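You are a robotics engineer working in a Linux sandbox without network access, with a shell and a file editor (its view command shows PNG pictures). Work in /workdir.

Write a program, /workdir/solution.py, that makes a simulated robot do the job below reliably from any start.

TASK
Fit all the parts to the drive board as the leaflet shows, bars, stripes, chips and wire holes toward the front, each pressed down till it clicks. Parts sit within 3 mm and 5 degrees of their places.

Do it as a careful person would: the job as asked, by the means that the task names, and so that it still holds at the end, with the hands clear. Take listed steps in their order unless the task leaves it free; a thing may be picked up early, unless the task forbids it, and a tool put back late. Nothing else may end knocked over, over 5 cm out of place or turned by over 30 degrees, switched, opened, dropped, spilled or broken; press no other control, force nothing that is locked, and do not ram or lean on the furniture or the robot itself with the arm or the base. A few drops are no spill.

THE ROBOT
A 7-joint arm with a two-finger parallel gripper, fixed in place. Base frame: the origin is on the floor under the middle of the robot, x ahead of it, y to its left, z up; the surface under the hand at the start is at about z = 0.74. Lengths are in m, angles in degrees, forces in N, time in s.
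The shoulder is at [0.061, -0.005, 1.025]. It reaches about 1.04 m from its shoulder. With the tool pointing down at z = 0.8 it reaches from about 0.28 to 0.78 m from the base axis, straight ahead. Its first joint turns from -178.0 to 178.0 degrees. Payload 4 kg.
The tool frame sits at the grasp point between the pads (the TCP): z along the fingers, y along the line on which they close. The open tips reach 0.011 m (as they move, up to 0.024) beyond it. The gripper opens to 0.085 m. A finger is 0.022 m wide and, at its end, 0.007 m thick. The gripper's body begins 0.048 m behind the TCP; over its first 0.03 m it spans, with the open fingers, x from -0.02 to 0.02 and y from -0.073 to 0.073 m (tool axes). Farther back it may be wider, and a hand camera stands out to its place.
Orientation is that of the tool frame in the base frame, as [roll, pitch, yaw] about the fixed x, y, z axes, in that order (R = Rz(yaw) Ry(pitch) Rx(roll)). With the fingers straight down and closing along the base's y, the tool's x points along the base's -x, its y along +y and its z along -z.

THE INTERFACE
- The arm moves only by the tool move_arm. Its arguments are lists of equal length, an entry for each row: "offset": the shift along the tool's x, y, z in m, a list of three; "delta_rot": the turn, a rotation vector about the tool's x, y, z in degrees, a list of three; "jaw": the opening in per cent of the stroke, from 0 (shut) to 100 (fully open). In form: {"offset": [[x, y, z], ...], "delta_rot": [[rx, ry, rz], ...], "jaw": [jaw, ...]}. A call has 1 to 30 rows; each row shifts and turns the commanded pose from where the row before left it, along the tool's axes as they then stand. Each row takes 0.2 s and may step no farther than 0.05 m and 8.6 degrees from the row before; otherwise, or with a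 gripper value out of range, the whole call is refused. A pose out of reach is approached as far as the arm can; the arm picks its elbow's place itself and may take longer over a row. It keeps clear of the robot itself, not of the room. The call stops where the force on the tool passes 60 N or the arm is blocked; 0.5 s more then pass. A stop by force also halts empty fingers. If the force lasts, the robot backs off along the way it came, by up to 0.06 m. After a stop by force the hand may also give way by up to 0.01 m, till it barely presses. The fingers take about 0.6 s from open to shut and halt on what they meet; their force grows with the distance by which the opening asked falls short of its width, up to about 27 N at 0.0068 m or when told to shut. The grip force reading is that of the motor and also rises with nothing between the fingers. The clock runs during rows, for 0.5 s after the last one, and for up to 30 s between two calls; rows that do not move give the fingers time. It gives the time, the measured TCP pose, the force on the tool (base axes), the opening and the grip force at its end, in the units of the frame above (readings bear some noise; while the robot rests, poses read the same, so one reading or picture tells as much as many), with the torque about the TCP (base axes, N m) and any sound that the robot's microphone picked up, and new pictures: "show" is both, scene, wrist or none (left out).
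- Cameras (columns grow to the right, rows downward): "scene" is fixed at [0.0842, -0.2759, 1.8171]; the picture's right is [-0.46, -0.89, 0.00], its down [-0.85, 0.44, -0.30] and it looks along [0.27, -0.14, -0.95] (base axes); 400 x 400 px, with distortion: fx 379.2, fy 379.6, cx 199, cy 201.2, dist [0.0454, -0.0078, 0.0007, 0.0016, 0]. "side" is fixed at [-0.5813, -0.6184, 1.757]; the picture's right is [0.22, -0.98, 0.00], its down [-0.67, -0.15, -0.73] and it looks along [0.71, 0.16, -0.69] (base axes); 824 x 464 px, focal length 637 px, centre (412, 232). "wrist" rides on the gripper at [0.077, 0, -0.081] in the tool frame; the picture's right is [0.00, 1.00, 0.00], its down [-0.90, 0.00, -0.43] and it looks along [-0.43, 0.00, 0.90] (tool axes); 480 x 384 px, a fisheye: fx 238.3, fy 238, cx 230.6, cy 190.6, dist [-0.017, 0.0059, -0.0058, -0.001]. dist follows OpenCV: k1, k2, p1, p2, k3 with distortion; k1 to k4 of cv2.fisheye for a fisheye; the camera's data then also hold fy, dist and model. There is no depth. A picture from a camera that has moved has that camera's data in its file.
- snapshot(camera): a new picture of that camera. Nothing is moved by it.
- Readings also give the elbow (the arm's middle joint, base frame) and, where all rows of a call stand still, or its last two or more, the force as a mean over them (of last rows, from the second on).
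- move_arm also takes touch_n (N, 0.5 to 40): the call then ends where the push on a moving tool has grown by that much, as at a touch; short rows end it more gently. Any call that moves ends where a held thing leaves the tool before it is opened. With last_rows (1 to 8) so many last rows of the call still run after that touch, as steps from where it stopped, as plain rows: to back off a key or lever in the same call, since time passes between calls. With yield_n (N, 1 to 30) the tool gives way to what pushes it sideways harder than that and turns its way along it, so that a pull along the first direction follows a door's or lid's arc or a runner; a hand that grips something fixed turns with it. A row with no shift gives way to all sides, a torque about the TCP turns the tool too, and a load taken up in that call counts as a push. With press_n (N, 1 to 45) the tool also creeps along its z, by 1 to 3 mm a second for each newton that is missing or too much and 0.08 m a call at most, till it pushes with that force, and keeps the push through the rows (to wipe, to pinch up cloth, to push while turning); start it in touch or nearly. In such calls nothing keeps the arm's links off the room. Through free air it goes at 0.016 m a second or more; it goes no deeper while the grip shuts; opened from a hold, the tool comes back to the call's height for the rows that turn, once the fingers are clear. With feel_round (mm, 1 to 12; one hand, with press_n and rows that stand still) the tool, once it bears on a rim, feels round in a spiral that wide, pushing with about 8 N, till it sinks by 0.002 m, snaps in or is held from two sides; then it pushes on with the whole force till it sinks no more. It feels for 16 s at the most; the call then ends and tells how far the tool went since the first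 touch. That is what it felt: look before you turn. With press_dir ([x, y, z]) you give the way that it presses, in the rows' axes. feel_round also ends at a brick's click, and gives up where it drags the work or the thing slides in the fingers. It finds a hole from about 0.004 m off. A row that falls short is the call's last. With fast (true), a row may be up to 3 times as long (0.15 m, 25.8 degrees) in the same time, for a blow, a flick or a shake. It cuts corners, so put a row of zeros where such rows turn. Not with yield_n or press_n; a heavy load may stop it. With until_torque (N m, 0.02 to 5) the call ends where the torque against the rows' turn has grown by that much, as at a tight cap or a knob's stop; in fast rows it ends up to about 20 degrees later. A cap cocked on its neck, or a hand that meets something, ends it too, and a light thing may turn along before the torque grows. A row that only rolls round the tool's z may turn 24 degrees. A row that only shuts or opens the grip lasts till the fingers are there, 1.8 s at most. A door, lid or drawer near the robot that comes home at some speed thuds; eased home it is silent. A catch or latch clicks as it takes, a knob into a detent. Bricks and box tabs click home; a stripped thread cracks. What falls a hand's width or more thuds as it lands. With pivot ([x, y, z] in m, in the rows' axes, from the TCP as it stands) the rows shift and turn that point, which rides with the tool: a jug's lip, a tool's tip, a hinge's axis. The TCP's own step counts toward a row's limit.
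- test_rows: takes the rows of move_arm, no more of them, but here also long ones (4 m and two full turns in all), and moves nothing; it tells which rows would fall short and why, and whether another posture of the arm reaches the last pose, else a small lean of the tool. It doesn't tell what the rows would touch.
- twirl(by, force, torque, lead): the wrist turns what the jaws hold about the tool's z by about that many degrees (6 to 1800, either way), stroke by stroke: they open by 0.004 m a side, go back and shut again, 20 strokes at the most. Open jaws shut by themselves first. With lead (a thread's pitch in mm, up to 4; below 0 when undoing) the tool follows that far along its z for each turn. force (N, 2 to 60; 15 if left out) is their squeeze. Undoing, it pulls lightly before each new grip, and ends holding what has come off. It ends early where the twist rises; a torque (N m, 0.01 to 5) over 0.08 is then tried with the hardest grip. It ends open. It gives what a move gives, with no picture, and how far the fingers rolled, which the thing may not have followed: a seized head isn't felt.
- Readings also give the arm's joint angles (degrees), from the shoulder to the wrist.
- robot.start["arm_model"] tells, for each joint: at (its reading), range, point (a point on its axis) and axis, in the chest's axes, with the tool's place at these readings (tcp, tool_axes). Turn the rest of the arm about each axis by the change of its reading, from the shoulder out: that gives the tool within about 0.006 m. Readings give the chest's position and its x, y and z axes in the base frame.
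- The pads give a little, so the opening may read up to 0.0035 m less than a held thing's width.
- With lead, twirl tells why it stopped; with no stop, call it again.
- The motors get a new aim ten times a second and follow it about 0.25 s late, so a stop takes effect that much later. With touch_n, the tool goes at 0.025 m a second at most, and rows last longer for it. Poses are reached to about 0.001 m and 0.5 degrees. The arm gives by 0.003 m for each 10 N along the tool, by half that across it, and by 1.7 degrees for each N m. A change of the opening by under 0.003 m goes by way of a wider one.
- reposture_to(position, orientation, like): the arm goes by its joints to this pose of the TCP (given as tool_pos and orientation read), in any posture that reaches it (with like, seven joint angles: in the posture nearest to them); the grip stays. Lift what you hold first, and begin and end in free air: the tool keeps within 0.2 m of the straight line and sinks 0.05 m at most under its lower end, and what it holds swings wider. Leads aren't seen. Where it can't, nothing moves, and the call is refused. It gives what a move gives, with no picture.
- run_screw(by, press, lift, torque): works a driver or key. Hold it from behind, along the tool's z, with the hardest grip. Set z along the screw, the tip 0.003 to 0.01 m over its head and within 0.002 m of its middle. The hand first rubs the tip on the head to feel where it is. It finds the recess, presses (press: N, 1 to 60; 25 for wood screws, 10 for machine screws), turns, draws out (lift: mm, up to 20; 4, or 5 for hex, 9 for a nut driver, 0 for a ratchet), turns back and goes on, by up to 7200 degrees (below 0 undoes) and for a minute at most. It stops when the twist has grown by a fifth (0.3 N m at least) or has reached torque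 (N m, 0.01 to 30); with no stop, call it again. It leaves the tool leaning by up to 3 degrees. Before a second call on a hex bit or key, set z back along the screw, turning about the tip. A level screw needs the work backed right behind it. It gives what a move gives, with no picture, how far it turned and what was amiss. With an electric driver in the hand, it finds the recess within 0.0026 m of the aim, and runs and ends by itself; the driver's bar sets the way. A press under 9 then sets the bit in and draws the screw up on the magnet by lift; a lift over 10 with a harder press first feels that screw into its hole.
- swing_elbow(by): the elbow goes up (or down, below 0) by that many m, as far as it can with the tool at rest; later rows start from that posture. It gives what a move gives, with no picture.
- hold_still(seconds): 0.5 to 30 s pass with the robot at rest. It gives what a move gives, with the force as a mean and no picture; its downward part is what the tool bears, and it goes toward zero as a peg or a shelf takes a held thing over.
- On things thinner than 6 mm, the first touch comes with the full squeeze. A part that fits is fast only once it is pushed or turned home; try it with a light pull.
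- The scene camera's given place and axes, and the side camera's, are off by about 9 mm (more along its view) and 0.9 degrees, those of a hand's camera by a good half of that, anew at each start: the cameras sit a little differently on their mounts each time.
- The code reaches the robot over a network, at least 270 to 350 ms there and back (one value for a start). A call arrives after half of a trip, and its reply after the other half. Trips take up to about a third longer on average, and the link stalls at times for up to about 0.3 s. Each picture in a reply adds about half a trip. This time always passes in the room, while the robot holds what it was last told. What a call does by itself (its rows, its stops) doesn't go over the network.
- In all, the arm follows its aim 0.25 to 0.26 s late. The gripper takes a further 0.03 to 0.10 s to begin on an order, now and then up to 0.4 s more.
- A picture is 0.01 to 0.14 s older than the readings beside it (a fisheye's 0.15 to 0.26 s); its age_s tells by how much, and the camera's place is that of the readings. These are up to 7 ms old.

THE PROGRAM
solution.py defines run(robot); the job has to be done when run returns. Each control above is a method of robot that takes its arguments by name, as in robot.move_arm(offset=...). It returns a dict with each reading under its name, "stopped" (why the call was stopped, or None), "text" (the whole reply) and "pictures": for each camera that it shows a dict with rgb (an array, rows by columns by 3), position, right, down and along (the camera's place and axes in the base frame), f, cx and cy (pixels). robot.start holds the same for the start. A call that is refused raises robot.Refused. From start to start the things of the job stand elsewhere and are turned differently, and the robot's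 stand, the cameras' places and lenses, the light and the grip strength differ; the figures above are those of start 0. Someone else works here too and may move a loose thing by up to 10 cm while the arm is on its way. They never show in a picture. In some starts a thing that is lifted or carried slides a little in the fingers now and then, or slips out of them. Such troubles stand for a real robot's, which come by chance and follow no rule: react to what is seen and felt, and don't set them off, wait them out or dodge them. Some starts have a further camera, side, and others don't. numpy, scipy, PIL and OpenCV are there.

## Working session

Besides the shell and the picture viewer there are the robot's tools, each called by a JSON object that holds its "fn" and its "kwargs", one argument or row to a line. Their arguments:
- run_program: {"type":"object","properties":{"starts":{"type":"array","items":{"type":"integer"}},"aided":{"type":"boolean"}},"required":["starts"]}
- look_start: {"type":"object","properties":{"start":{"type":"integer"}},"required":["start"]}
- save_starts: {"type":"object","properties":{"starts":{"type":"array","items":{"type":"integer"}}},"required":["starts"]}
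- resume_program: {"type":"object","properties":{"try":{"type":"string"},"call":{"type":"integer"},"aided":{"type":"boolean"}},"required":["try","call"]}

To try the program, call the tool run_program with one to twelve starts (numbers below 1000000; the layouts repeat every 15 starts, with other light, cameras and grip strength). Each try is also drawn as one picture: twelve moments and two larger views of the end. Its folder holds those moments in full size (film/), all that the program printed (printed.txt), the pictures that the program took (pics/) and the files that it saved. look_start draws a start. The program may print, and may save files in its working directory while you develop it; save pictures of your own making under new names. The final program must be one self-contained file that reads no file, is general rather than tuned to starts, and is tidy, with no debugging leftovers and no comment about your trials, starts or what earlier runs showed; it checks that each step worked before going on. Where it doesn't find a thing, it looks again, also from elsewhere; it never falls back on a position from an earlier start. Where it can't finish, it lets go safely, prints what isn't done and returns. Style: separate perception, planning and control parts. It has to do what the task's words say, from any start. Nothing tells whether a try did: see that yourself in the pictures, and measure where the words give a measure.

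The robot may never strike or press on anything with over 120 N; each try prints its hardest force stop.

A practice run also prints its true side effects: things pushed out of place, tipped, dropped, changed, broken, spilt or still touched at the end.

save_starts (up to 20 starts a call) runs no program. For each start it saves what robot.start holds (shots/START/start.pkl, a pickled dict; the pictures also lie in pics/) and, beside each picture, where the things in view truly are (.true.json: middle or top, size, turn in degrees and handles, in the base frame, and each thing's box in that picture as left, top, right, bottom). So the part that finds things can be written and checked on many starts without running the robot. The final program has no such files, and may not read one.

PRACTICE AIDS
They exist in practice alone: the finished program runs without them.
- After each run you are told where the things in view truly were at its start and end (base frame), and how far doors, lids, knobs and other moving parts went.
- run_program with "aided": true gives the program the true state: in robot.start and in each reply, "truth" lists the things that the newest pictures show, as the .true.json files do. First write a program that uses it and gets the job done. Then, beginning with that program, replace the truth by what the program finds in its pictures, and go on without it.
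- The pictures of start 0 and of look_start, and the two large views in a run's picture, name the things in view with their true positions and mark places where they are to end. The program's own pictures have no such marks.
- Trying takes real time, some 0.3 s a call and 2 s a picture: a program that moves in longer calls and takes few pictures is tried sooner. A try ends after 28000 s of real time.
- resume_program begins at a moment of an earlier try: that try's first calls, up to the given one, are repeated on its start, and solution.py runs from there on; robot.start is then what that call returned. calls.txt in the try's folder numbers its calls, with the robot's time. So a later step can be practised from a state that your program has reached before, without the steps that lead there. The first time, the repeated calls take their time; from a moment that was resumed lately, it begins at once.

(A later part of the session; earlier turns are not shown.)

```bash
cd /workdir; cat dev/src/30_views.py dev/src/35_board.py dev/src/40_colour.py dev/src/45_furniture.py
```

```text
# =============================================================================
# Perception: pictures and edges
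# =============================================================================


class View:
    """A picture with its camera; pose holds the axes right, down and along."""

    def __init__(self, picture, tool=None, opening=None):
        self.rgb = np.asarray(picture["rgb"], np.float32)
        axes = np.stack([picture["right"], picture["down"], picture["along"]], 1)
        self.given = frame(Rotation.from_matrix(axes).as_matrix(), picture["position"])
        self.pose = self.given
        self.focal = np.array([picture["f"], picture.get("fy", picture["f"])])
        self.centre = np.array([picture["cx"], picture["cy"]])
        self.dist = np.asarray(picture.get("dist", np.zeros(5)), float)
        self.fisheye = picture.get("model") == "fisheye"
        self.tool, self.opening = tool, opening
        self.gain = np.ones(3)

    @property
    def eye(self):
        return self.pose[:3, 3]

    @property
    def hand(self):
        return [] if self.tool is None else [(hand_shape(round(self.opening, 3)), self.tool)]

    def project(self, points):
        """Pixels (column, row) of points; far outside the picture for those not in front."""
        x, y, z = np.moveaxis((points - self.eye) @ self.pose[:3, :3], -1, 0)
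        k = self.dist
        if self.fisheye:
            radius = np.hypot(x, y) + 1e-12
            angle = np.arctan2(radius, z)
            a2 = np.minimum(angle, 1.3) ** 2
            scale = angle * (1 + a2 * (k[0] + a2 * (k[1] + a2 * (k[2] + a2 * k[3])))) / radius
            x, y = x * scale, y * scale
        else:
            x, y = np.clip(x / np.maximum(z, 1e-6), -2, 2), np.clip(y / np.maximum(z, 1e-6), -2, 2)
            r2 = x * x + y * y
            scale = 1 + r2 * (k[0] + r2 * (k[1] + r2 * k[4]))
            x, y = (x * scale + 2 * k[2] * x * y + k[3] * (r2 + 2 * x * x),
                    y * scale + 2 * k[3] * x * y + k[2] * (r2 + 2 * y * y))
        return np.stack([x, y], -1) * self.focal + self.centre

    def rays(self, pixels):
        matrix = np.array([[self.focal[0], 0, self.centre[0]], [0, self.focal[1], self.centre[1]], [0, 0, 1]])
        undistort = cv2.fisheye.undistortPoints if self.fisheye else cv2.undistortPoints
        flat = undistort(np.reshape(pixels, (-1, 1, 2)).astype(float), matrix, self.dist)[:, 0]
        return (unit(np.c_[flat, np.ones(len(flat))]) @ self.pose[:3, :3].T).reshape(*np.shape(pixels)[:-1], 3)

    def contains(self, pixels, margin=2):
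        rows, columns = self.rgb.shape[:2]
        inside = (pixels >= margin).all(-1) & (pixels <= np.array([columns, rows]) - 1 - margin).all(-1)
        if self.fisheye:
            inside &= np.linalg.norm((pixels - self.centre) / self.focal, axis=-1) < 1.0
        return inside

    def shows(self, points, others=()):
        """Whether points lie in the picture and neither behind the hand nor behind other things."""
        visible = self.contains(self.project(points))
        for shape, pose in [*self.hand, *others]:
            local = carry(inverse(pose), points[visible])
            sight = carry(inverse(pose), self.eye) - local
            length = np.linalg.norm(sight, axis=-1)
            visible[visible] = ~shape.blocks(local + 0.5 * MM * unit(sight), unit(sight), -0.3 * MM, length)
        return visible

    def sample(self, pixels, image=None, interpolation=cv2.INTER_CUBIC):
        """The picture (or another image) at pixels given as rows x columns x 2."""
        pixels = pixels.astype(np.float32)
        return cv2.remap(self.rgb if image is None else image, pixels[..., 0], pixels[..., 1],
                         interpolation, borderMode=cv2.BORDER_REPLICATE)


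@dataclass
class EdgeMatches:
    """For points on a shape's edges: how far along `across` the picture has the edge."""
    points: np.ndarray
    across: np.ndarray
    offset: np.ndarray
    pixel: np.ndarray
    strength: np.ndarray
    outline: np.ndarray = None
    index: np.ndarray = None

    def rows(self, about):
        """How each offset changes with a twist of the shape about a point."""
        return np.c_[self.across, np.cross(self.points - about, self.across)]

    def weights(self, scale, offset=None):
        """Robust weights (1 / m^2), with the scale of outliers in pixels."""
        miss = (self.offset if offset is None else offset) / self.pixel
        return self.strength / (1 + (miss / scale) ** 2) ** 2 / (0.5 * self.pixel) ** 2


def facing_edges(shape, eye):
    """The indices of the edge points seen from a place in the shape's own frame, and which are outline."""
    points, _, first, second, smooth, number = shape.edges
    toward = unit(eye - points)
    a, b = np.sum(first * toward, 1), np.sum(second * toward, 1)
    mark = shape.marks[number]
    plain = ~mark.any(1)
    outline = plain & (a * b < 0)
    crease = plain & (np.minimum(a, b) > 0.2) & ~smooth
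    index = np.flatnonzero(outline | crease | (np.sum(mark * toward, 1) > 0.3))
    index = index[~shape.blocks(points[index], toward[index])]
    return index, outline[index]


def visible_edges(view, shape, pose, others=()):
    """Like facing_edges, without the points that the hand or other (shape, pose) pairs hide."""
    index, outline = facing_edges(shape, carry(inverse(pose), view.eye))
    seen = view.shows(carry(pose, shape.edges[0][index]), others)
    return index[seen], outline[seen]


def match_edges(view, shape, pose, reach, seen):
    """Looks across each visible edge, up to reach pixels, for the step in colour."""
    index, outline = seen
    points = carry(pose, shape.edges[0][index])
    along = shape.edges[1][index] @ pose[:3, :3].T
    sight = points - view.eye
    across = np.cross(along, unit(sight))
    slant = np.linalg.norm(across, axis=1)
    across = unit(across)
    outward = (shape.edges[2][index] + shape.edges[3][index]) @ pose[:3, :3].T
    across *= np.where(np.sum(across * outward, 1) < 0, -1, 1)[:, None]
    pixel = np.linalg.norm(sight, axis=1) / view.focal[0]
    if not len(index):
        return EdgeMatches(points, across, pixel, pixel, pixel, outline, index)
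    step = 0.25
    steps = np.arange(-reach - 1.5, reach + 1.51, step)
    origin = view.project(points)
    out = view.project(points + across * pixel[:, None]) - origin
    side = unit(view.project(points + along * pixel[:, None]) - origin)
    line = origin[:, None] + steps[:, None] * out[:, None]
    profile = sum(view.sample(line + k * side[:, None]) for k in (-0.8, 0, 0.8)) / 3
    change = ndimage.gaussian_filter1d(profile, 0.45 / step, axis=1, order=1, mode="nearest") / step
    grey = change.mean(-1)
    size = np.sqrt(grey ** 2 + 4 * np.mean((change - grey[..., None]) ** 2, -1))
    contrast = size / (0.035 * profile.mean(-1) + 2.5)
    peak = np.zeros(size.shape, bool)
    peak[:, 1:-1] = (size[:, 1:-1] >= size[:, :-2]) & (size[:, 1:-1] > size[:, 2:])
    peak &= (np.abs(steps) <= reach) & (grey * shape.contrasts[shape.edges[5][index], None] >= 0)
    merit = peak * np.minimum(contrast, 3) * np.exp(-(steps / reach) ** 2)
    best = np.clip(merit.argmax(1), 1, len(steps) - 2)
    row = np.arange(len(best))
    before, top, after = (size[row, best + k] for k in (-1, 0, 1))
    place = steps[best] + step * np.clip(0.5 * (before - after) / np.minimum(before - 2 * top + after, -1e-6), -1, 1)
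    strength = np.clip(contrast[row, best] - 0.4, 0, 1) * (merit[row, best] > 0) * np.clip(slant * 1.3, 0, 1)
    return EdgeMatches(points, across, place * pixel, pixel, strength, outline, index)



# =============================================================================
# Perception: the board and the hand camera's mount
# =============================================================================


def plane_grid(half_x, half_y, cell, level=0.0):
    """Points of a level plane, laid out like a picture from above."""
    x, y = np.meshgrid(np.arange(-half_x, half_x + cell / 2, cell), np.arange(half_y, -half_y - cell / 2, -cell))
    return np.stack([x, y, np.full(x.shape, level)], -1)


@functools.lru_cache
def board_pattern(cell):
    """The empty board from above, in rough colours."""
    paint = {"laminate": (70, 125, 80), "green": (55, 110, 60), "white": (200, 200, 180),
             "metal": (190, 190, 175), "black": (55, 55, 55)}
    colours = np.float32([paint[solid.material] for solid in BOARD.solids] + [(95, 120, 130)])
    grid = plane_grid(0.156, 0.096, cell, 0.03)
    eye = 5 * Z
    index = BOARD.cast(eye, unit(grid.reshape(-1, 3) - eye))[1]
    return cv2.GaussianBlur(colours[index].reshape(grid.shape), (0, 0), 0.8)


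def match_board(view, middle, half, yaws, cell=3 * MM):
    """The board pose that fits the picture best within a square, and the likeness (up to 1)."""
    pattern = board_pattern(cell)
    grid = plane_grid(half + 0.156, half + 0.096, cell, 0.03)
    best = (-1.0, None)
    for yaw in yaws:
        plane = frame(turn(Z, yaw), (*middle[:2], BENCH))
        likeness = cv2.matchTemplate(view.sample(view.project(carry(plane, grid))), pattern, cv2.TM_CCOEFF_NORMED)
        _, peak, _, (column, row) = cv2.minMaxLoc(likeness)
        if peak > best[0]:
            at = grid[row + pattern.shape[0] // 2, column + pattern.shape[1] // 2] * (1, 1, 0)
            best = (peak, plane @ frame(None, at))
    return best[1], best[0]


def locate_board(view, middle, half):
    """Searches all turns coarsely, then finely round the best."""
    pose, _ = match_board(view, middle, half, range(0, 360, 4), cell=6 * MM)
    return match_board(view, pose[:3, 3], 0.018, heading(pose[:3, 0]) + np.arange(-4, 4.1, 0.5))


def match_sockets(view, board, reach, cell=0.8 * MM):
    """Finds the white sockets' tops up to reach pixels away; each counts as two edges."""
    found = []
    for top in (solid.corners[4:] for solid in BOARD.bodies if solid.material == "white"):
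        if not view.shows(carry(board, top)).all():
            continue
        middle = carry(board, top.mean(0))
        pixel = np.linalg.norm(middle - view.eye) / view.focal[0]
        pattern = np.pad(np.ones(np.int32(np.ptp(top, axis=0)[1::-1] / cell + 0.5), np.float32), 5)
        half = (np.array(pattern.shape[::-1]) - 1 + 2 * round(reach * pixel / cell)) * cell / 2
        grid = carry(board, top.mean(0) + plane_grid(*half, cell))
        likeness = cv2.matchTemplate(view.sample(view.project(grid)).min(-1), pattern, cv2.TM_CCOEFF_NORMED)
        _, peak, _, (column, row) = cv2.minMaxLoc(likeness)
        shift = grid[row:row + pattern.shape[0], column:column + pattern.shape[1]].mean((0, 1)) - middle
        first = unit(np.cross(middle - view.eye, board[:3, 0]))
        for across in (first, unit(np.cross(middle - view.eye, first))):
            found.append((middle, across, across @ shift, pixel, np.clip(3 * peak - 1, 0, 1)))
    columns = [np.array(column) for column in zip(*found)] or [np.zeros((0, 3))] * 2 + [np.zeros(0)] * 3
    return EdgeMatches(*columns)


def match_board_edges(view, board, reach, others=()):
    return match_edges(view, BOARD, board, reach, visible_edges(view, BOARD, board, others))


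def solve_edges(blocks, stiffness, pull, reach):
    """Robust least squares over (matches, rows) blocks, with a spring on each unknown."""
    change = np.zeros(len(stiffness))
    for scale in (reach, reach / 2, reach / 3):
        normal, right = np.diag(stiffness), stiffness * pull
        for matches, rows in blocks:
            weighted = rows.T * matches.weights(max(scale, 0.6), matches.offset - rows @ change)
            normal, right = normal + weighted @ rows, right + weighted @ matches.offset
        change = np.linalg.solve(normal, right)
    return change


def edge_share(matches):
    """The share of the edge points that the pictures confirm."""
    found = [each.strength * (np.abs(each.offset) < 0.8 * each.pixel) for each in matches]
    return np.concatenate(found).sum() / (sum(map(len, found)) + 10)


def calibrate(views, board, mount):
    """Fits the board's pose and the camera's mount to the board's edges.

    The mount is the camera's true pose in its given pose. Each view may also be a little
    off by itself. Returns the two poses and the share of edges that were confirmed.
    """
    spread = [0.05, 0.05, 0.0001, 0.0001, 0.0001, 0.2] + [0.006] * 3 + [0.012] * 3
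    spread += ([0.35 * MM] * 3 + [0.001] * 3) * len(views)
    moved = np.zeros(len(spread))
    for match, reach in [(match_sockets, r) for r in (20, 10, 6)] + [(match_board_edges, r) for r in (2.5, 2, 1.5, 1.5)]:
        blocks = []
        for number, view in enumerate(views):
            own = slice(12 + 6 * number, 18 + 6 * number)
            view.pose = view.given @ mount
            view.pose = nudged(view.pose, moved[own], view.eye)
            matches = match(view, board, reach)
            rows = np.zeros((len(matches.offset), len(spread)))
            rows[:, :6], rows[:, own] = matches.rows(board[:3, 3]), -matches.rows(view.eye)
            rows[:, 6:12] = rows[:, own] @ np.kron(np.eye(2), view.pose[:3, :3])
            blocks.append((matches, rows))
        change = solve_edges(blocks, np.power(spread, -2.0), -moved, reach)
        moved += change
        board = nudged(board, change[:6], board[:3, 3])
        mount = mount @ nudged(np.eye(4), change[6:12], np.zeros(3))
    return levelled(board), mount, edge_share([matches for matches, _ in blocks])


def levelled(pose):
    """The nearest pose that stands flat on the bench."""
    return frame(turn(Z, heading(pose[:3, 0])), (*pose[:2, 3], BENCH))


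# =============================================================================
# Perception: colours
# =============================================================================
# Pictures are balanced so that the bench has its listed colour. A paint is a
# colour in full light, the deepest usual shade, the share of glare, how much
# it mirrors the bench and the tolerance of its hue.

PAINTS = {
    "bench": ((101, 126, 135), 0.45, 0.02, 0.4, 0.026),
    "foam": ((83, 89, 87), 0.4, 0.02, 0.15, 0.026),
    "laminate": ((38, 93, 57), 0.6, 0.9, 0.15, 0.035),
    "metal": ((214, 224, 206), 0.26, 0.35, 0.25, 0.037),
    "white": ((207, 213, 191), 0.35, 0.1, 0.5, 0.03),
    "beige": ((186, 202, 186), 0.27, 0.1, 0.3, 0.028),
    "black": ((47, 54, 51), 0.15, 0.3, 0.2, 0.045),
    "yellow": ((230, 207, 60), 0.25, 0.1, 0.5, 0.035),
    "red": ((172, 55, 41), 0.35, 0.6, 0.25, 0.04),
    "orange": ((209, 123, 38), 0.35, 0.3, 0.45, 0.04),
    "blue": ((46, 93, 165), 0.35, 0.4, 0.5, 0.035),
    "green": ((65, 144, 84), 0.28, 0.8, 0.2, 0.035),
    "navy": ((35, 70, 135), 0.25, 0.4, 0.25, 0.04),
    "brown": ((62, 45, 34), 0.24, 0.2, 0.35, 0.04),
    "maroon": ((105, 38, 30), 0.18, 0.7, 0.12, 0.04),
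    "purple": ((70, 50, 97), 0.17, 0.6, 0.15, 0.035),
    "wire": ((125, 80, 36), 0.3, 0.9, 0.05, 0.07),
}
BLENDS = {"copper": {"wire": 0.9, "beige": 0.05, "black": 0.05}, "print": {"black": 0.6, "metal": 0.4},
          "label": {"white": 0.8, "print": 0.2}, "anything": {}, "clutter": {}, "ribs": {},
          "mirror": {"metal": 0.5, "bench": 0.15, "laminate": 0.1, "foam": 0.1, "black": 0.15}}
MATERIALS = [*PAINTS, *BLENDS]
NEUTRAL = (0.97, 1, 0.98)
TONE_LOW, TONE_STEP, TONE_BINS = np.array([2.0, -1.6, -1.6]), np.array([0.08, 0.04, 0.04]), (52, 88, 80)


def tone(rgb):
    """Brightness and two hue axes, all logarithmic."""
    level = np.log(np.maximum(rgb, 0) + 10)
    return np.stack([level.mean(-1), level[..., 0] - level[..., 1], level[..., 2] - level[..., 1]], -1)


def tone_bin(rgb):
    index = np.int32((tone(rgb) - TONE_LOW) / TONE_STEP)
    return np.ravel_multi_index(tuple(np.moveaxis(index, -1, 0)), TONE_BINS, mode="clip")


def paint_density(colour, shade, glare, mirror, tolerance):
    light, shine, tint = np.meshgrid(np.geomspace(shade, 1, 30), np.r_[0, np.geomspace(25, 200, 30)],
                                     np.linspace(0.2, 1, 6) * mirror)
    weights = np.where(shine > 0, glare / 30, 1 - glare) * np.where(light > 0.75, 1, 0.4 * light / 0.75)
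    sources = ((light, colour), (shine * light, NEUTRAL), (tint, PAINTS["bench"][0]))
    rgb = np.minimum(sum(np.multiply.outer(share, tinge) ** 2.2 for share, tinge in sources) ** (1 / 2.2), 270)
    counts = np.bincount(tone_bin(rgb).ravel(), weights.ravel() / weights.sum(), np.prod(TONE_BINS))
    spread = np.array([0.1, tolerance, tolerance]) / TONE_STEP
    return sum(share * ndimage.gaussian_filter(counts.reshape(TONE_BINS), width * spread).ravel()
               for share, width in ((0.88, 1), (0.12, 2.5)))


@functools.lru_cache
def densities():
    """For each tone and material, how much likelier the tone is than on an unknown thing."""
    table = {name: paint_density(*paint) * 20000 for name, paint in PAINTS.items()}
    for name, shares in BLENDS.items():
        table[name] = sum(share * table[paint] for paint, share in shares.items())
    table["anything"] = np.mean([table[name] for name in PAINTS if name not in ("bench", "foam")], 0) + 1
    table["ribs"] = table["mirror"]
    table["clutter"] = np.max([table[name] for name in PAINTS], 0)
    return np.stack([table[name] for name in MATERIALS], 1).astype(np.float32)


def first_hits(eye, rays, things):
    """For each ray, the distance to the bench or the nearest (shape, pose) and the material there."""
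    depth = (BENCH - eye[2]) / np.minimum(rays[:, 2], -1e-3)
    material = np.full(len(rays), MATERIALS.index("bench"))
    for shape, pose in things:
        centre = carry(pose, shape.middle) - eye
        near = np.flatnonzero(centre @ centre - np.maximum(rays @ centre, 0) ** 2 < shape.radius ** 2)
        if len(near):
            distance, solid, _ = shape.cast(carry(inverse(pose), eye), rays[near] @ pose[:3, :3])
            first = distance < depth[near]
            depth[near[first]] = distance[first]
            material[near[first]] = np.array([MATERIALS.index(each.material) for each in shape.solids])[solid[first]]
    return depth, material


def balance(view, board, things):
    """Scales the picture's colours so that the bare bench gets its listed colour."""
    points = carry(board, plane_grid(0.52, 0.3, 0.008).reshape(-1, 3))
    points = points[view.shows(points)]
    points = points[first_hits(view.eye, unit(points - view.eye), things)[1] == MATERIALS.index("bench")]
    if len(points) > 30:
        colours = view.sample(view.project(points)[None])[0]
        grey = colours.sum(1)
        usual = colours[(grey >= np.percentile(grey, 40)) & (grey <= np.percentile(grey, 80))]
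        view.gain = PAINTS["bench"][0] / np.median(usual, 0)


# =============================================================================
# Perception: the trays, the leaflet and other things on the bench
# =============================================================================

MAP_HALF, MAP_CELL = (0.66, 0.42), 4 * MM


def material_map(views, board, material, level):
    """A map round the board: each view's chance that a level plane shows the material (NaN: not seen)."""
    grid = carry(board, plane_grid(*MAP_HALF, MAP_CELL, level))
    maps = []
    for view in views:
        density = densities()[tone_bin(view.sample(view.project(grid)) * view.gain)]
        own = density[..., MATERIALS.index(material)]
        seen = view.shows(grid.reshape(-1, 3)).reshape(own.shape) & (np.linalg.norm(grid - view.eye, axis=-1) < 0.55)
        maps.append(np.ma.array(own / (own + density[..., MATERIALS.index("anything")]), mask=~seen))
    return np.ma.stack(maps)


def match_rectangle(image, size, allowed, yaws):
    """The pose in the board's frame of the rectangle that is highest inside and lowest round it."""
    grid = plane_grid(*MAP_HALF, MAP_CELL)
    reach = MAP_CELL * round((np.hypot(*size) / 2 + 0.02) / MAP_CELL)
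    best = (-np.inf, None)
    for yaw in yaws:
        beyond = (np.abs(plane_grid(reach, reach, MAP_CELL) @ turn(Z, yaw))[..., :2] - np.divide(size, 2)).max(-1)
        kernel = np.clip(-beyond / MAP_CELL, -1, 1) * (np.abs(beyond) < 0.02)
        response = cv2.filter2D(np.float32(image), -1, np.float32(kernel / np.abs(kernel).sum()))
        at = np.unravel_index(np.argmax(np.where(allowed(grid[..., 0], grid[..., 1]), response, -np.inf)), image.shape)
        if response[at] > best[0]:
            best = (response[at], frame(turn(Z, yaw), grid[at]))
    return best[1]


def fit_edges(views, shape, pose, spread, reaches, others=(), axes=np.eye(3)):
    """Fits a pose to the shape's edges; spread is how far it may shift along and turn about each of the axes."""
    moved, twists = np.zeros(6), np.kron(np.eye(2), axes)
    for reach in reaches:
        about = carry(pose, shape.middle)
        found = [match_edges(view, shape, pose, reach, visible_edges(view, shape, pose, others)) for view in views]
        change = solve_edges([(each, each.rows(about) @ twists) for each in found], np.power(spread, -2.0), -moved, reach)
        moved += change
        pose = nudged(pose, twists @ change, about)
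    return pose, found


ON_BENCH = (0.01, 0.01, 1e-5, 1e-5, 1e-5, 0.1)


def locate_trays(views, board):
    """The poses of the trays on the two sides of the board."""
    foam = material_map(views, board, "foam", TRAY_TOP * MM).mean(0).filled(0)
    poses = {}
    for side, sign in (("left", -1), ("right", 1)):
        size = (TRAYS[side].high - TRAYS[side].low)[:2]
        pose = board @ match_rectangle(foam, size, lambda x, y: (sign * x > 0.2) & (np.abs(y) < 0.2), range(-30, 31, 2))
        near = [view for view in views if np.linalg.norm(view.eye - pose[:3, 3]) < 0.45]
        poses[side] = levelled(fit_edges(near, TRAYS[side], pose, ON_BENCH, (4, 3, 2, 1.5))[0])
    return poses


def locate_tall_things(views, board):
    """The leaflet and whatever else covers a large stretch of the bench behind the board."""
    covered = 1 - material_map(views, board, "bench", 0).max(0).filled(1)
    size = (LEAFLET.high - LEAFLET.low)[:2]
    pose = board @ match_rectangle(covered, size, lambda x, y: (y > 0.2) & (np.abs(x) < 0.25), range(-20, 21))
    pose = levelled(fit_edges(views, LEAFLET, pose @ frame(None, -LEAFLET.middle * (1, 1, 0)), ON_BENCH, (6, 4, 3, 2))[0])
    things = [(LEAFLET, pose)]
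    grid = plane_grid(*MAP_HALF, MAP_CELL)
    beside = np.abs(carry(inverse(pose) @ board, grid)[..., 0]) > size[0] / 2 + 0.1
    blots = cv2.morphologyEx(np.uint8((covered > 0.7) & beside & (grid[..., 1] > 0.14)), cv2.MORPH_OPEN, np.ones((14, 14)))
    labels, count = ndimage.label(blots)
    for label in range(1, count + 1):
        outline = cv2.convexHull(np.float32(grid[labels == label][:, :2] / MM))[:, 0]
        things.append((Shape([Solid(cv2.approxPolyDP(outline, 4, True)[:, 0], 0, 330, "clutter")]), board))
    return things


class Terrain:
    """The height of what stands on the bench, on a millimetre grid round the board."""

    SIZE = np.int32(np.multiply(MAP_HALF, 2000)) + 1

    def __init__(self, board, heights=None):
        self.board, self.spread = board, {}
        self.heights = np.zeros(self.SIZE[::-1], np.float32) if heights is None else heights

    def adding(self, things):
        heights = self.heights.copy()
        for shape, pose in things:
            pose = inverse(self.board) @ pose
            for solid in shape.solids:
                corners = (carry(pose, solid.corners)[:, :2] + MAP_HALF) / MM
                low, high = (np.clip(np.int32(end), 0, self.SIZE) for end in (corners.min(0), corners.max(0) + 2))
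                x, y = np.meshgrid(*map(np.arange, low, high))
                starts = np.stack([x * MM - MAP_HALF[0], y * MM - MAP_HALF[1], np.ones(x.shape)], -1)
                top = 1 - solid.entry(carry(inverse(pose), starts), -pose[2, :3])[0]
                if solid.mark is None:
                    heights[y, x] = np.maximum(heights[y, x], top)
                elif shape in TRAYS.values():
                    heights[y, x] -= np.isfinite(top) * POCKET_DEPTH * MM
        return Terrain(self.board, heights)

    def widened(self, margin):
        if margin not in self.spread:
            disc = cv2.getStructuringElement(cv2.MORPH_ELLIPSE if abs(margin) < 5 else cv2.MORPH_RECT,
                                             (2 * abs(margin) + 1,) * 2)
            self.spread[margin] = (cv2.dilate if margin > 0 else cv2.erode)(self.heights, disc)
        return self.spread[margin]

    def clearance(self, points, margin=0):
        """How high points are over the terrain, widened by a margin in millimetres (below 0: narrowed)."""
        local = carry(inverse(self.board), points)
        x, y = (np.clip(np.int32((local[..., k] + MAP_HALF[k]) / MM + 0.5), 0, self.SIZE[k] - 1) for k in (0, 1))
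        return local[..., 2] - self.widened(margin)[y, x]

    def lowest(self, poses, points, margin):
        """For each pose, the least clearance of the points that it carries."""
        if not len(poses):
            return np.zeros(0)
        grid = frame(np.diag([1 / MM, 1 / MM, 1]), (*np.divide(MAP_HALF, MM), 0)) @ inverse(self.board)
        x, y, z = np.float32((grid @ poses)[:, :3].swapaxes(0, 1)) @ np.float32([*points.T, np.ones(len(points))])
        return (z - cv2.remap(self.widened(margin), x, y, cv2.INTER_NEAREST, borderMode=cv2.BORDER_REPLICATE)).min(1)
```

```bash
cd /workdir; cat dev/src/50_parts.py dev/src/55_scene.py
```

```text
# =============================================================================
# Perception: the parts
# =============================================================================

SIGHTS = sphere_points(400).astype(np.float32)
CUBE_TURNS = Rotation.create_group("O").as_matrix()
EVIDENCE_CAP = 3.0


def ripple(rgb, pixel):
    """How strongly each pixel, which is so large on the thing, lies in a field of fine stripes."""
    scale = 1.6 * MM / pixel
    level = np.float32(tone(rgb)[..., 0])
    energy = cv2.GaussianBlur(np.abs(level - cv2.GaussianBlur(level, (0, 0), scale)), (0, 0), 1.1 * scale)
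    disc = cv2.getStructuringElement(cv2.MORPH_ELLIPSE, (int(7 * scale) | 1,) * 2)
    return np.clip(3 * np.log(cv2.morphologyEx(energy, cv2.MORPH_OPEN, disc) / 0.05 + 1e-6), -1.5, EVIDENCE_CAP)


def evidence(rgb, expected, materials, pixel):
    """For each material, a picture of how strongly the colours speak for it against what is expected there."""
    density = densities()[tone_bin(rgb)]
    behind = 0.4 * density[..., MATERIALS.index("anything")]
    for index in np.unique(expected):
        behind += cv2.GaussianBlur(np.float32(expected == index), (0, 0), 0.9) * density[..., index]
    own = np.moveaxis(density[..., [MATERIALS.index(name) for name in materials]], -1, 0)
    pictures = np.clip(np.log((own + 0.05) / behind), -EVIDENCE_CAP, EVIDENCE_CAP)
    if "ribs" in materials:
        plain = cv2.blur(np.float32(expected <= MATERIALS.index("foam")), (5, 5))
        stripes = ripple(rgb, pixel)
        pictures[materials.index("ribs")] += np.minimum(stripes, stripes * (0.3 + 0.7 * plain))
        pictures[materials.index("ribs")] /= 1.5
    return pictures


class Patch:
    """The part of a view round a point, with the depth of known things and the evidence for materials."""

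    def __init__(self, view, centre, half, things, materials):
        self.eye, distance = view.eye, np.linalg.norm(centre - view.eye)
        along = unit(centre - view.eye)
        right = unit(np.cross(view.pose[:3, 1], along))
        self.axes = np.stack([right, np.cross(along, right), along], 1)
        self.focal = view.focal[0]
        self.middle = int(np.ceil(half / distance * self.focal))
        self.size = 2 * self.middle + 1
        u, v = np.meshgrid(*[(np.arange(self.size) - self.middle) / self.focal] * 2)
        rays = unit(np.stack([u, v, np.ones(u.shape)], -1)) @ self.axes.T
        pixels = view.project(self.eye + rays)
        depth, expected = (each.reshape(u.shape) for each in first_hits(self.eye, rays.reshape(-1, 3), things + view.hand))
        depth = depth * (rays @ along)
        near = cv2.dilate(np.uint8(depth < 0.7 * distance), np.ones((5, 5))) > 0
        self.depth = np.where(view.contains(pixels) & ~near, depth, 0).astype(np.float32)
        self.rgb = view.sample(pixels) * view.gain
        self.evidence = evidence(self.rgb, expected, materials, distance / self.focal).reshape(-1, self.size).astype(np.float32)


@functools.lru_cache
def surface_samples(shape, spacing):
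    """Points about the shape's middle, their materials, and each one's area as seen from each of SIGHTS."""
    points, normals, areas, materials = shape.surface(spacing)
    facing = np.maximum(SIGHTS @ normals.T, 0)
    facing[shape.blocks(points[None] + normals * 0.2 * MM, SIGHTS[:, None])] = 0
    return np.float32(points - shape.middle), np.float32(materials), np.float32(facing * areas)


def colour_scores(shape, patches, rotations, middles, spacing):
    """For poses of the shape: the summed evidence of the pixels that it covers, and their number."""
    points, materials, areas = surface_samples(shape, spacing)
    scores, counts = np.zeros((2, len(rotations)))
    for patch in patches:
        turned = np.float32(patch.axes.T @ rotations)
        offsets = np.float32((middles - patch.eye) @ patch.axes)
        x, y, z = ((turned[:, axis] @ points.T + offsets[:, axis, None]) for axis in range(3))
        scale = np.float32(patch.focal) / z
        column, row = x * scale + patch.middle, np.clip(y * scale + patch.middle, 0, patch.size - 1)
        sight = np.argmin(np.einsum("nij,ni->nj", turned, offsets) @ SIGHTS.T, 1)
        weight = areas[sight] * scale * scale * (z < cv2.remap(patch.depth, column, row, cv2.INTER_NEAREST) + 2 * MM)
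        value = cv2.remap(patch.evidence, column, row + materials * patch.size, cv2.INTER_LINEAR)
        scores += np.einsum("np,np->n", weight, value)
        counts += weight.sum(1)
    return scores, counts


def distinct(rotations, scores, count, angle):
    """The indices of the best rotations that are at least an angle apart."""
    kept, free = [], np.ones(len(scores), bool)
    flat = rotations.reshape(-1, 9)
    while free.any() and len(kept) < count:
        kept.append(np.argmax(np.where(free, scores, -np.inf)))
        free &= flat @ flat[kept[-1]] < 1 + 2 * np.cos(np.radians(angle))
    return kept


def climb(score, rotations, middles, shifts, radius, children=12):
    """Improves each pose by random steps that shrink through the given sizes."""
    random = np.random.default_rng(0)
    count = len(rotations)
    for shift in shifts:
        steps = random.normal(size=(count, children, 6)) * shift * (random.random((count, children, 6)) < 0.6)
        steps[:, 0] = 0
        tried = Rotation.from_rotvec(steps[..., 3:].reshape(-1, 3) * 1.5 / radius).as_matrix()
        tried = tried @ np.repeat(rotations, children, 0), (middles[:, None] + steps[..., :3]).reshape(-1, 3)
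        scores = score(*tried)
        best = scores.reshape(count, children).argmax(1) + np.arange(count) * children
        rotations, middles = tried[0][best], tried[1][best]
    return rotations, middles, scores[best]


@functools.lru_cache
def trial_rotations():
    """Each face up at each heading, and an even spread of all other rotations."""
    faces = [np.eye(3), turn(X, 90), turn(X, -90), turn(Y, 90), turn(Y, -90), turn(X, 180)]
    faces += [turn(np.cross(up, Z), angle_between(up, Z)) for up in sphere_points(70)]
    return np.array([turn(Z, yaw) @ face for face in faces for yaw in range(0, 360, 20)])


def ground_misfit(shape, terrain, rotations, middles):
    """How far each pose floats over the terrain or is sunk in it."""
    points = np.vstack([shape.corners - shape.middle, surface_samples(shape, shape.radius / 2)[0]])
    poses = np.tile(np.eye(4), (len(middles), 1, 1))
    poses[:, :3, :3], poses[:, :3, 3] = rotations, middles
    return np.maximum(np.maximum(terrain.lowest(poses, points, 2), -terrain.lowest(poses, points, -2)), 0)


def pose_scores(shape, patches, terrain, fineness, rotations, middles):
    """The colours' evidence for poses, less for those that don't rest on the terrain."""
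    scores, counts = colour_scores(shape, patches, rotations, middles, shape.radius / fineness)
    if terrain is None:
        return scores
    return scores - 0.1 * counts * np.clip(ground_misfit(shape, terrain, rotations, middles) / MM - 1, 0, 8)


def search_pose(kind, patches, terrain, guess):
    """Likely poses of a part whose middle is near a guess, the best first."""
    shape = kind.shape
    coarse, fine = (functools.partial(pose_scores, shape, patches, terrain, fineness) for fineness in (5, 11))
    rotations = trial_rotations()
    hub = kind.hub - shape.middle
    rotations, middles, scores = climb(coarse, rotations, guess - rotations @ hub / 2, [3 * MM], shape.radius, 4)
    for count, shifts in ((150, (3, 2.5, 2)), (40, (2, 1.5, 1.5, 1, 1))):
        kept = distinct(rotations, scores, count, 15)
        rotations, middles, scores = climb(coarse, rotations[kept], middles[kept], np.multiply(shifts, MM), shape.radius)
    best = scores.argmax()
    twins = rotations[best] @ (turns(Z, np.arange(0, 360, 15)) if kind is CAN else CUBE_TURNS)
    rotations = np.vstack([rotations, twins])
    middles = np.vstack([middles, middles[best] + rotations[best] @ hub - twins @ hub])
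    rotations, middles, scores = climb(coarse, rotations, middles, [1.0 * MM, 0.7 * MM], shape.radius)
    kept = distinct(rotations, fine(rotations, middles), 8, 20)
    shifts = np.geomspace(1.0, 0.25, 8) * MM
    rotations, middles, scores = climb(fine, rotations[kept], middles[kept], shifts, shape.radius)
    return [frame(rotations[i], middles[i] - rotations[i] @ shape.middle) for i in distinct(rotations, scores, 8, 15)]


def best_views(views, point, things, count):
    """The nearest views that show the point, from directions that differ."""
    cloud = point + 0.012 * sphere_points(14) * (1, 1, 0.3) + 0.005 * Z
    merit = np.array([view.shows(cloud, things).mean() ** 2 / np.linalg.norm(view.eye - point) ** 2 for view in views])
    sights = unit([view.eye - point for view in views])
    chosen = []
    while merit.max() > 2 and len(chosen) < count:
        chosen.append(merit.argmax())
        merit = merit * np.clip(np.linalg.norm(sights - sights[chosen[-1]], axis=1) / 0.5, 0, 1)
    return [views[index] for index in chosen]


def mark_evidence(shape, pose, views, things):
    """Over how many pixels of their borders the black and white marks show their contrast."""
    total = 0.0
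    for view in views:
        index, _ = visible_edges(view, shape, pose, things)
        index = index[shape.contrasts[shape.edges[5][index]] != 0]
        if len(index):
            points, _, outward, cap, _, number = (column[index] for column in shape.edges)
            outward = np.where(np.abs(np.sum(outward * shape.marks[number], 1))[:, None] > 0.5, cap, outward)
            pixels = view.project(carry(pose, points + np.multiply.outer([-1.2 * MM, 1.2 * MM], outward)))
            inside, outside = tone(view.sample(pixels))[..., 0]
            width = np.linalg.norm(pixels[0] - pixels[1], axis=1)
            total += np.minimum(width, 4) @ (np.tanh((outside - inside) / 0.25) * shape.contrasts[number] - 0.25)
    return total * shape.spacing / (2.5 * MM)


@dataclass(eq=False)
class Sighting:
    """A part's pose with its evidence, the colours' and edges' agreement (up to 1) and its lead over twins."""
    kind: Kind
    pose: np.ndarray
    score: float
    colour: float
    edges: float
    flat: bool = False
    sure_of_top: float = np.inf
    sure_of_front: float = np.inf

    @property
    def credible(self):
        return self.colour > 0.15 and self.edges > 0.35

    @property
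    def clear(self):
        return self.colour > 0.35 and self.edges > 0.6

    @property
    def certain(self):
        return self.clear and min(self.sure_of_top, self.sure_of_front) > 300

    def holds(self, point):
        """Whether a point lies in the part or close by."""
        local = carry(inverse(self.pose), point)
        return (np.abs(local - self.kind.shape.middle) < (self.kind.shape.high - self.kind.shape.low) / 2 + 3 * MM).all()

    @property
    def middle(self):
        return carry(self.pose, self.kind.shape.middle)


def judge(kind, pose, views, patches, things, terrain):
    """Weighs the evidence of colours, edges and marks for a pose."""
    shape = kind.shape
    placed = pose[None, :3, :3], carry(pose, shape.middle)[None]
    colour, count = np.ravel(colour_scores(shape, patches, *placed, shape.radius / 20))
    found = [match_edges(view, shape, pose, 1.5, visible_edges(view, shape, pose, things)) for view in views]
    edges = sum(np.sum((each.strength * np.exp(-(each.offset / each.pixel) ** 2) - 0.35) * shape.spacing / each.pixel)
                for each in found)
    score = pose_scores(shape, patches, terrain, 20, *placed)[0] + 4 * edges + 6 * mark_evidence(shape, pose, views, things)
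    return Sighting(kind, pose, score, colour / (EVIDENCE_CAP * count + 30), edge_share(found))


LOOSELY = (0.002,) * 3 + (0.1,) * 3


def settled(kind, pose, terrain):
    """The nearest pose in which the part rests flat on the terrain."""
    up = max((up for up, _ in kind.rests), key=lambda up: pose[2, :3] @ up)
    rotation = aligning(pose[:3, :3] @ up, Z) @ pose[:3, :3]
    pose = frame(rotation, carry(pose, kind.hub) - rotation @ kind.hub)
    return shifted(pose, -Z * terrain.clearance(carry(pose, kind.shape.corners), -3).min())


def refine(kind, pose, flat, views, patches, things, terrain):
    """The sighting after a fit to the edges, either flat on the terrain or free."""
    if flat:
        pose = fit_edges(views, kind.shape, settled(kind, pose, terrain), ON_BENCH, (3.5, 2.5, 2), things)[0]
    spread = (0.002, 0.002, 0.0001, 1e-5, 1e-5, 0.1) if flat else LOOSELY
    pose = fit_edges(views, kind.shape, pose, spread, (1.5,) if flat else (2.5, 2, 1.5, 1.5), things)[0]
    sighting = judge(kind, pose, views, patches, things, terrain)
    sighting.flat = flat
    sighting.score += flat * 0.04 * abs(sighting.score)
    return sighting


def best_of(kind, poses, *context):
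    """The best sighting from first guesses of the pose, each tried flat and free, and from its twins."""
    def refined(poses):
        return max((refine(kind, pose, flat, *context) for pose in poses for flat in (True, False)),
                   key=lambda each: each.score)

    best = refined(poses)
    twins = sorted((judge(kind, pose, *context) for pose in kind.twins(best.pose)), key=lambda each: -each.score)
    if not np.allclose(twins[0].pose, best.pose):
        best = refined([twins[0].pose])
    for twin in twins[1:]:
        lead = twins[0].score - twin.score
        if twin.pose[:3, 2] @ twins[0].pose[:3, 2] < 0.9:
            best.sure_of_top = min(best.sure_of_top, lead)
        elif twin.pose[:3, 0] @ twins[0].pose[:3, 0] < 0.9:
            best.sure_of_front = min(best.sure_of_front, lead)
    return best


def fit_part(kind, views, guess, things, terrain, expected=None):
    """The best sighting of a part near a place; the search is spared if it lies clearly as expected."""
    if not views:
        return None
    patches = [Patch(view, guess, kind.shape.radius + 0.015, things, kind.shape.materials) for view in views]
    context = views, patches, things, terrain
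    poses = [] if expected is None else [expected]
    if poses:
        sighting = best_of(kind, poses, *context)
        if sighting.clear:
            return sighting
    return best_of(kind, poses + search_pose(kind, patches, terrain, guess)[:5], *context)


def agreement(kind, pose, view, things):
    """How well one view shows the part at about this pose."""
    patches = [Patch(view, carry(pose, kind.shape.middle), kind.shape.radius + 0.005, things, kind.shape.materials)]
    pose = fit_edges([view], kind.shape, pose, (0.001,) * 3 + (0.03,) * 3, (3, 2), things)[0]
    return judge(kind, pose, [view], patches, things, None)


def locate_held(view, kind, expected, things):
    """The pose of a part between the fingers, which may have slid or turned there, and the share of its edges seen.

    One picture tells little along the line of sight, so that way the part is taken to be where it was.
    """
    shape, closing = kind.shape, view.tool[:3, 1]
    middle = carry(expected, shape.middle)
    across = unit(np.cross(closing, middle - view.eye))
    axes = np.stack([across, closing, np.cross(across, closing)], 1)

    def fitted(shift, angle):
        pose = nudged(expected, np.r_[shift * MM * across, np.radians(angle) * closing], middle)
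        pose, found = fit_edges([view], shape, pose, (1.5 * MM, MM, 0.2 * MM, 0.005, 0.02, 0.005), (4, 2.5, 1.5), things, axes)
        return edge_share(found) - abs(shift) / 80 - abs(angle) / 200, pose, edge_share(found)

    best = fitted(0, 0)
    if best[0] < 0.7:
        best = max((fitted(shift, angle) for shift in range(-12, 13, 3) for angle in range(-24, 25, 8)), key=lambda fit: fit[0])
    trace('held', '%.2f' % best[2], offset(best[1], expected, axes, shape.middle))  # DEV
    return best[1:]


def colour_spots(views, things, terrain, materials):
    """For each material, the places where the views agree on a blot of it, the clearest first."""
    ground = carry(terrain.board, plane_grid(0.58, 0.35, 0.005))
    rise = -terrain.clearance(ground, -6)
    points = ground + np.add.outer([0.006, 0.014, 0.024], rise)[..., None] * Z
    points = points.reshape(-1, *ground.shape[1:])
    sums, weights = np.zeros((len(materials), *points.shape[:2])), np.full(points.shape[:2], 8.0)
    for view in views:
        pixels = np.stack(np.meshgrid(*[np.arange(0, size, 2) for size in view.rgb.shape[1::-1]]), -1)
        rays = view.rays(pixels).reshape(-1, 3)
        depth, expected = (each.reshape(pixels.shape[:2]) for each in first_hits(view.eye, rays, things + view.hand))
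        depth = cv2.erode(np.float32(depth * view.contains(pixels, 4)), np.ones((3, 3)))
        at, distance = view.project(points) / 2, np.linalg.norm(points - view.eye, axis=-1)
        weight = view.contains(2 * at) * (view.sample(at, depth, cv2.INTER_NEAREST) > distance - 0.004) / distance ** 2
        weights += weight
        for total, blots in zip(sums, evidence(view.rgb[::2, ::2] * view.gain, expected, materials, 2.4 * MM)):
            total += weight * view.sample(at, cv2.GaussianBlur(blots, (0, 0), 1.7), cv2.INTER_LINEAR)
    spots = {}
    for material, total in zip(materials, sums):
        clear = (total / weights).reshape(-1, *rise.shape) * (rise < 0.06)
        level, clear = clear.argmax(0), clear.max(0)
        rows, columns = np.nonzero((clear == ndimage.maximum_filter(clear, 7)) & (clear > 0.1))
        spots[material] = [points.reshape(-1, *ground.shape)[level[row, column], row, column]
                           for _, row, column in sorted(zip(-clear[rows, columns], rows, columns))]
    return spots


SEARCH_ORDER = ["yellow", "green", "purple", "navy", "blue", "maroon", "orange", "red", "copper", "brown",
                "beige", "black", "ribs"]


def find_parts(kinds, views, things, terrain):
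    """Sightings of as many of the kinds as the views show, the most telling colours first."""
    spots = colour_spots(views, things, terrain, sorted({kind.material for kind in kinds}))
    found = []
    for material in sorted(spots, key=SEARCH_ORDER.index):
        wanted = [kind for kind in kinds if kind.material == material]
        known = things + [(each.kind.shape, each.pose) for each in found]
        places = [spot for spot in spots[material] if not any(each.holds(spot) for each in found)]
        fits = []
        for place in places[:len(wanted) + 3]:
            near = best_views(views, place, known, 4)
            if not any(each.holds(place) for each, _ in fits if each.colour > 0.55 and each.edges > 0.7):
                worth = 1 / (8 + sum(np.linalg.norm(view.eye - place) ** -2 for view in near))
                sightings = [fit_part(kind, near, place, known, terrain) for kind in dict.fromkeys(wanted)]
                fits += [(each, each.score * each.edges * worth) for each in sightings if each and each.credible]
        for sighting, _ in sorted(fits, key=lambda fit: -fit[1]):
            if sighting.kind in wanted and not any(each.holds(sighting.middle) for each in found):
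                wanted.remove(sighting.kind)
                found.append(sighting)
    return found


@dataclass
class Scene:
    """What is known to be where."""
    board: np.ndarray
    trays: dict = field(default_factory=dict)
    tall: list = field(default_factory=list)
    bare: np.ndarray = None
    loose: list = field(default_factory=list)
    fitted: list = field(default_factory=list)
    ground: Terrain = None

    def __post_init__(self):
        if self.ground is None:
            guesses = [(UNCHARTED, self.board)]
            self.ground = Terrain(self.board).adding(self.furniture + guesses)

    @property
    def furniture(self):
        return [(BOARD, self.board), *[(TRAYS[side], pose) for side, pose in self.trays.items()], *self.tall]

    def parts(self, without=()):
        return ([(seat.kind.shape, self.board @ seat.pose) for seat in self.fitted]
                + [(part.kind.shape, part.pose) for part in self.loose if part not in without])

    def things(self, without=()):
        return self.furniture + self.parts(without)

    def terrain(self, without=()):
        return self.ground.adding(self.parts(without))

    def map_furniture(self, views):
        for view in views:
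            balance(view, self.board, self.furniture)
        self.trays, self.tall = locate_trays(views, self.board), locate_tall_things(views, self.board)
        for view in views:
            balance(view, self.board, self.furniture)
        self.ground = Terrain(self.board).adding(self.furniture)
        bench = material_map(views, self.board, "bench", 0).max(0).filled(0) > 0.5
        self.bare = ndimage.binary_erosion(ndimage.binary_closing(bench, iterations=8), iterations=12)
```

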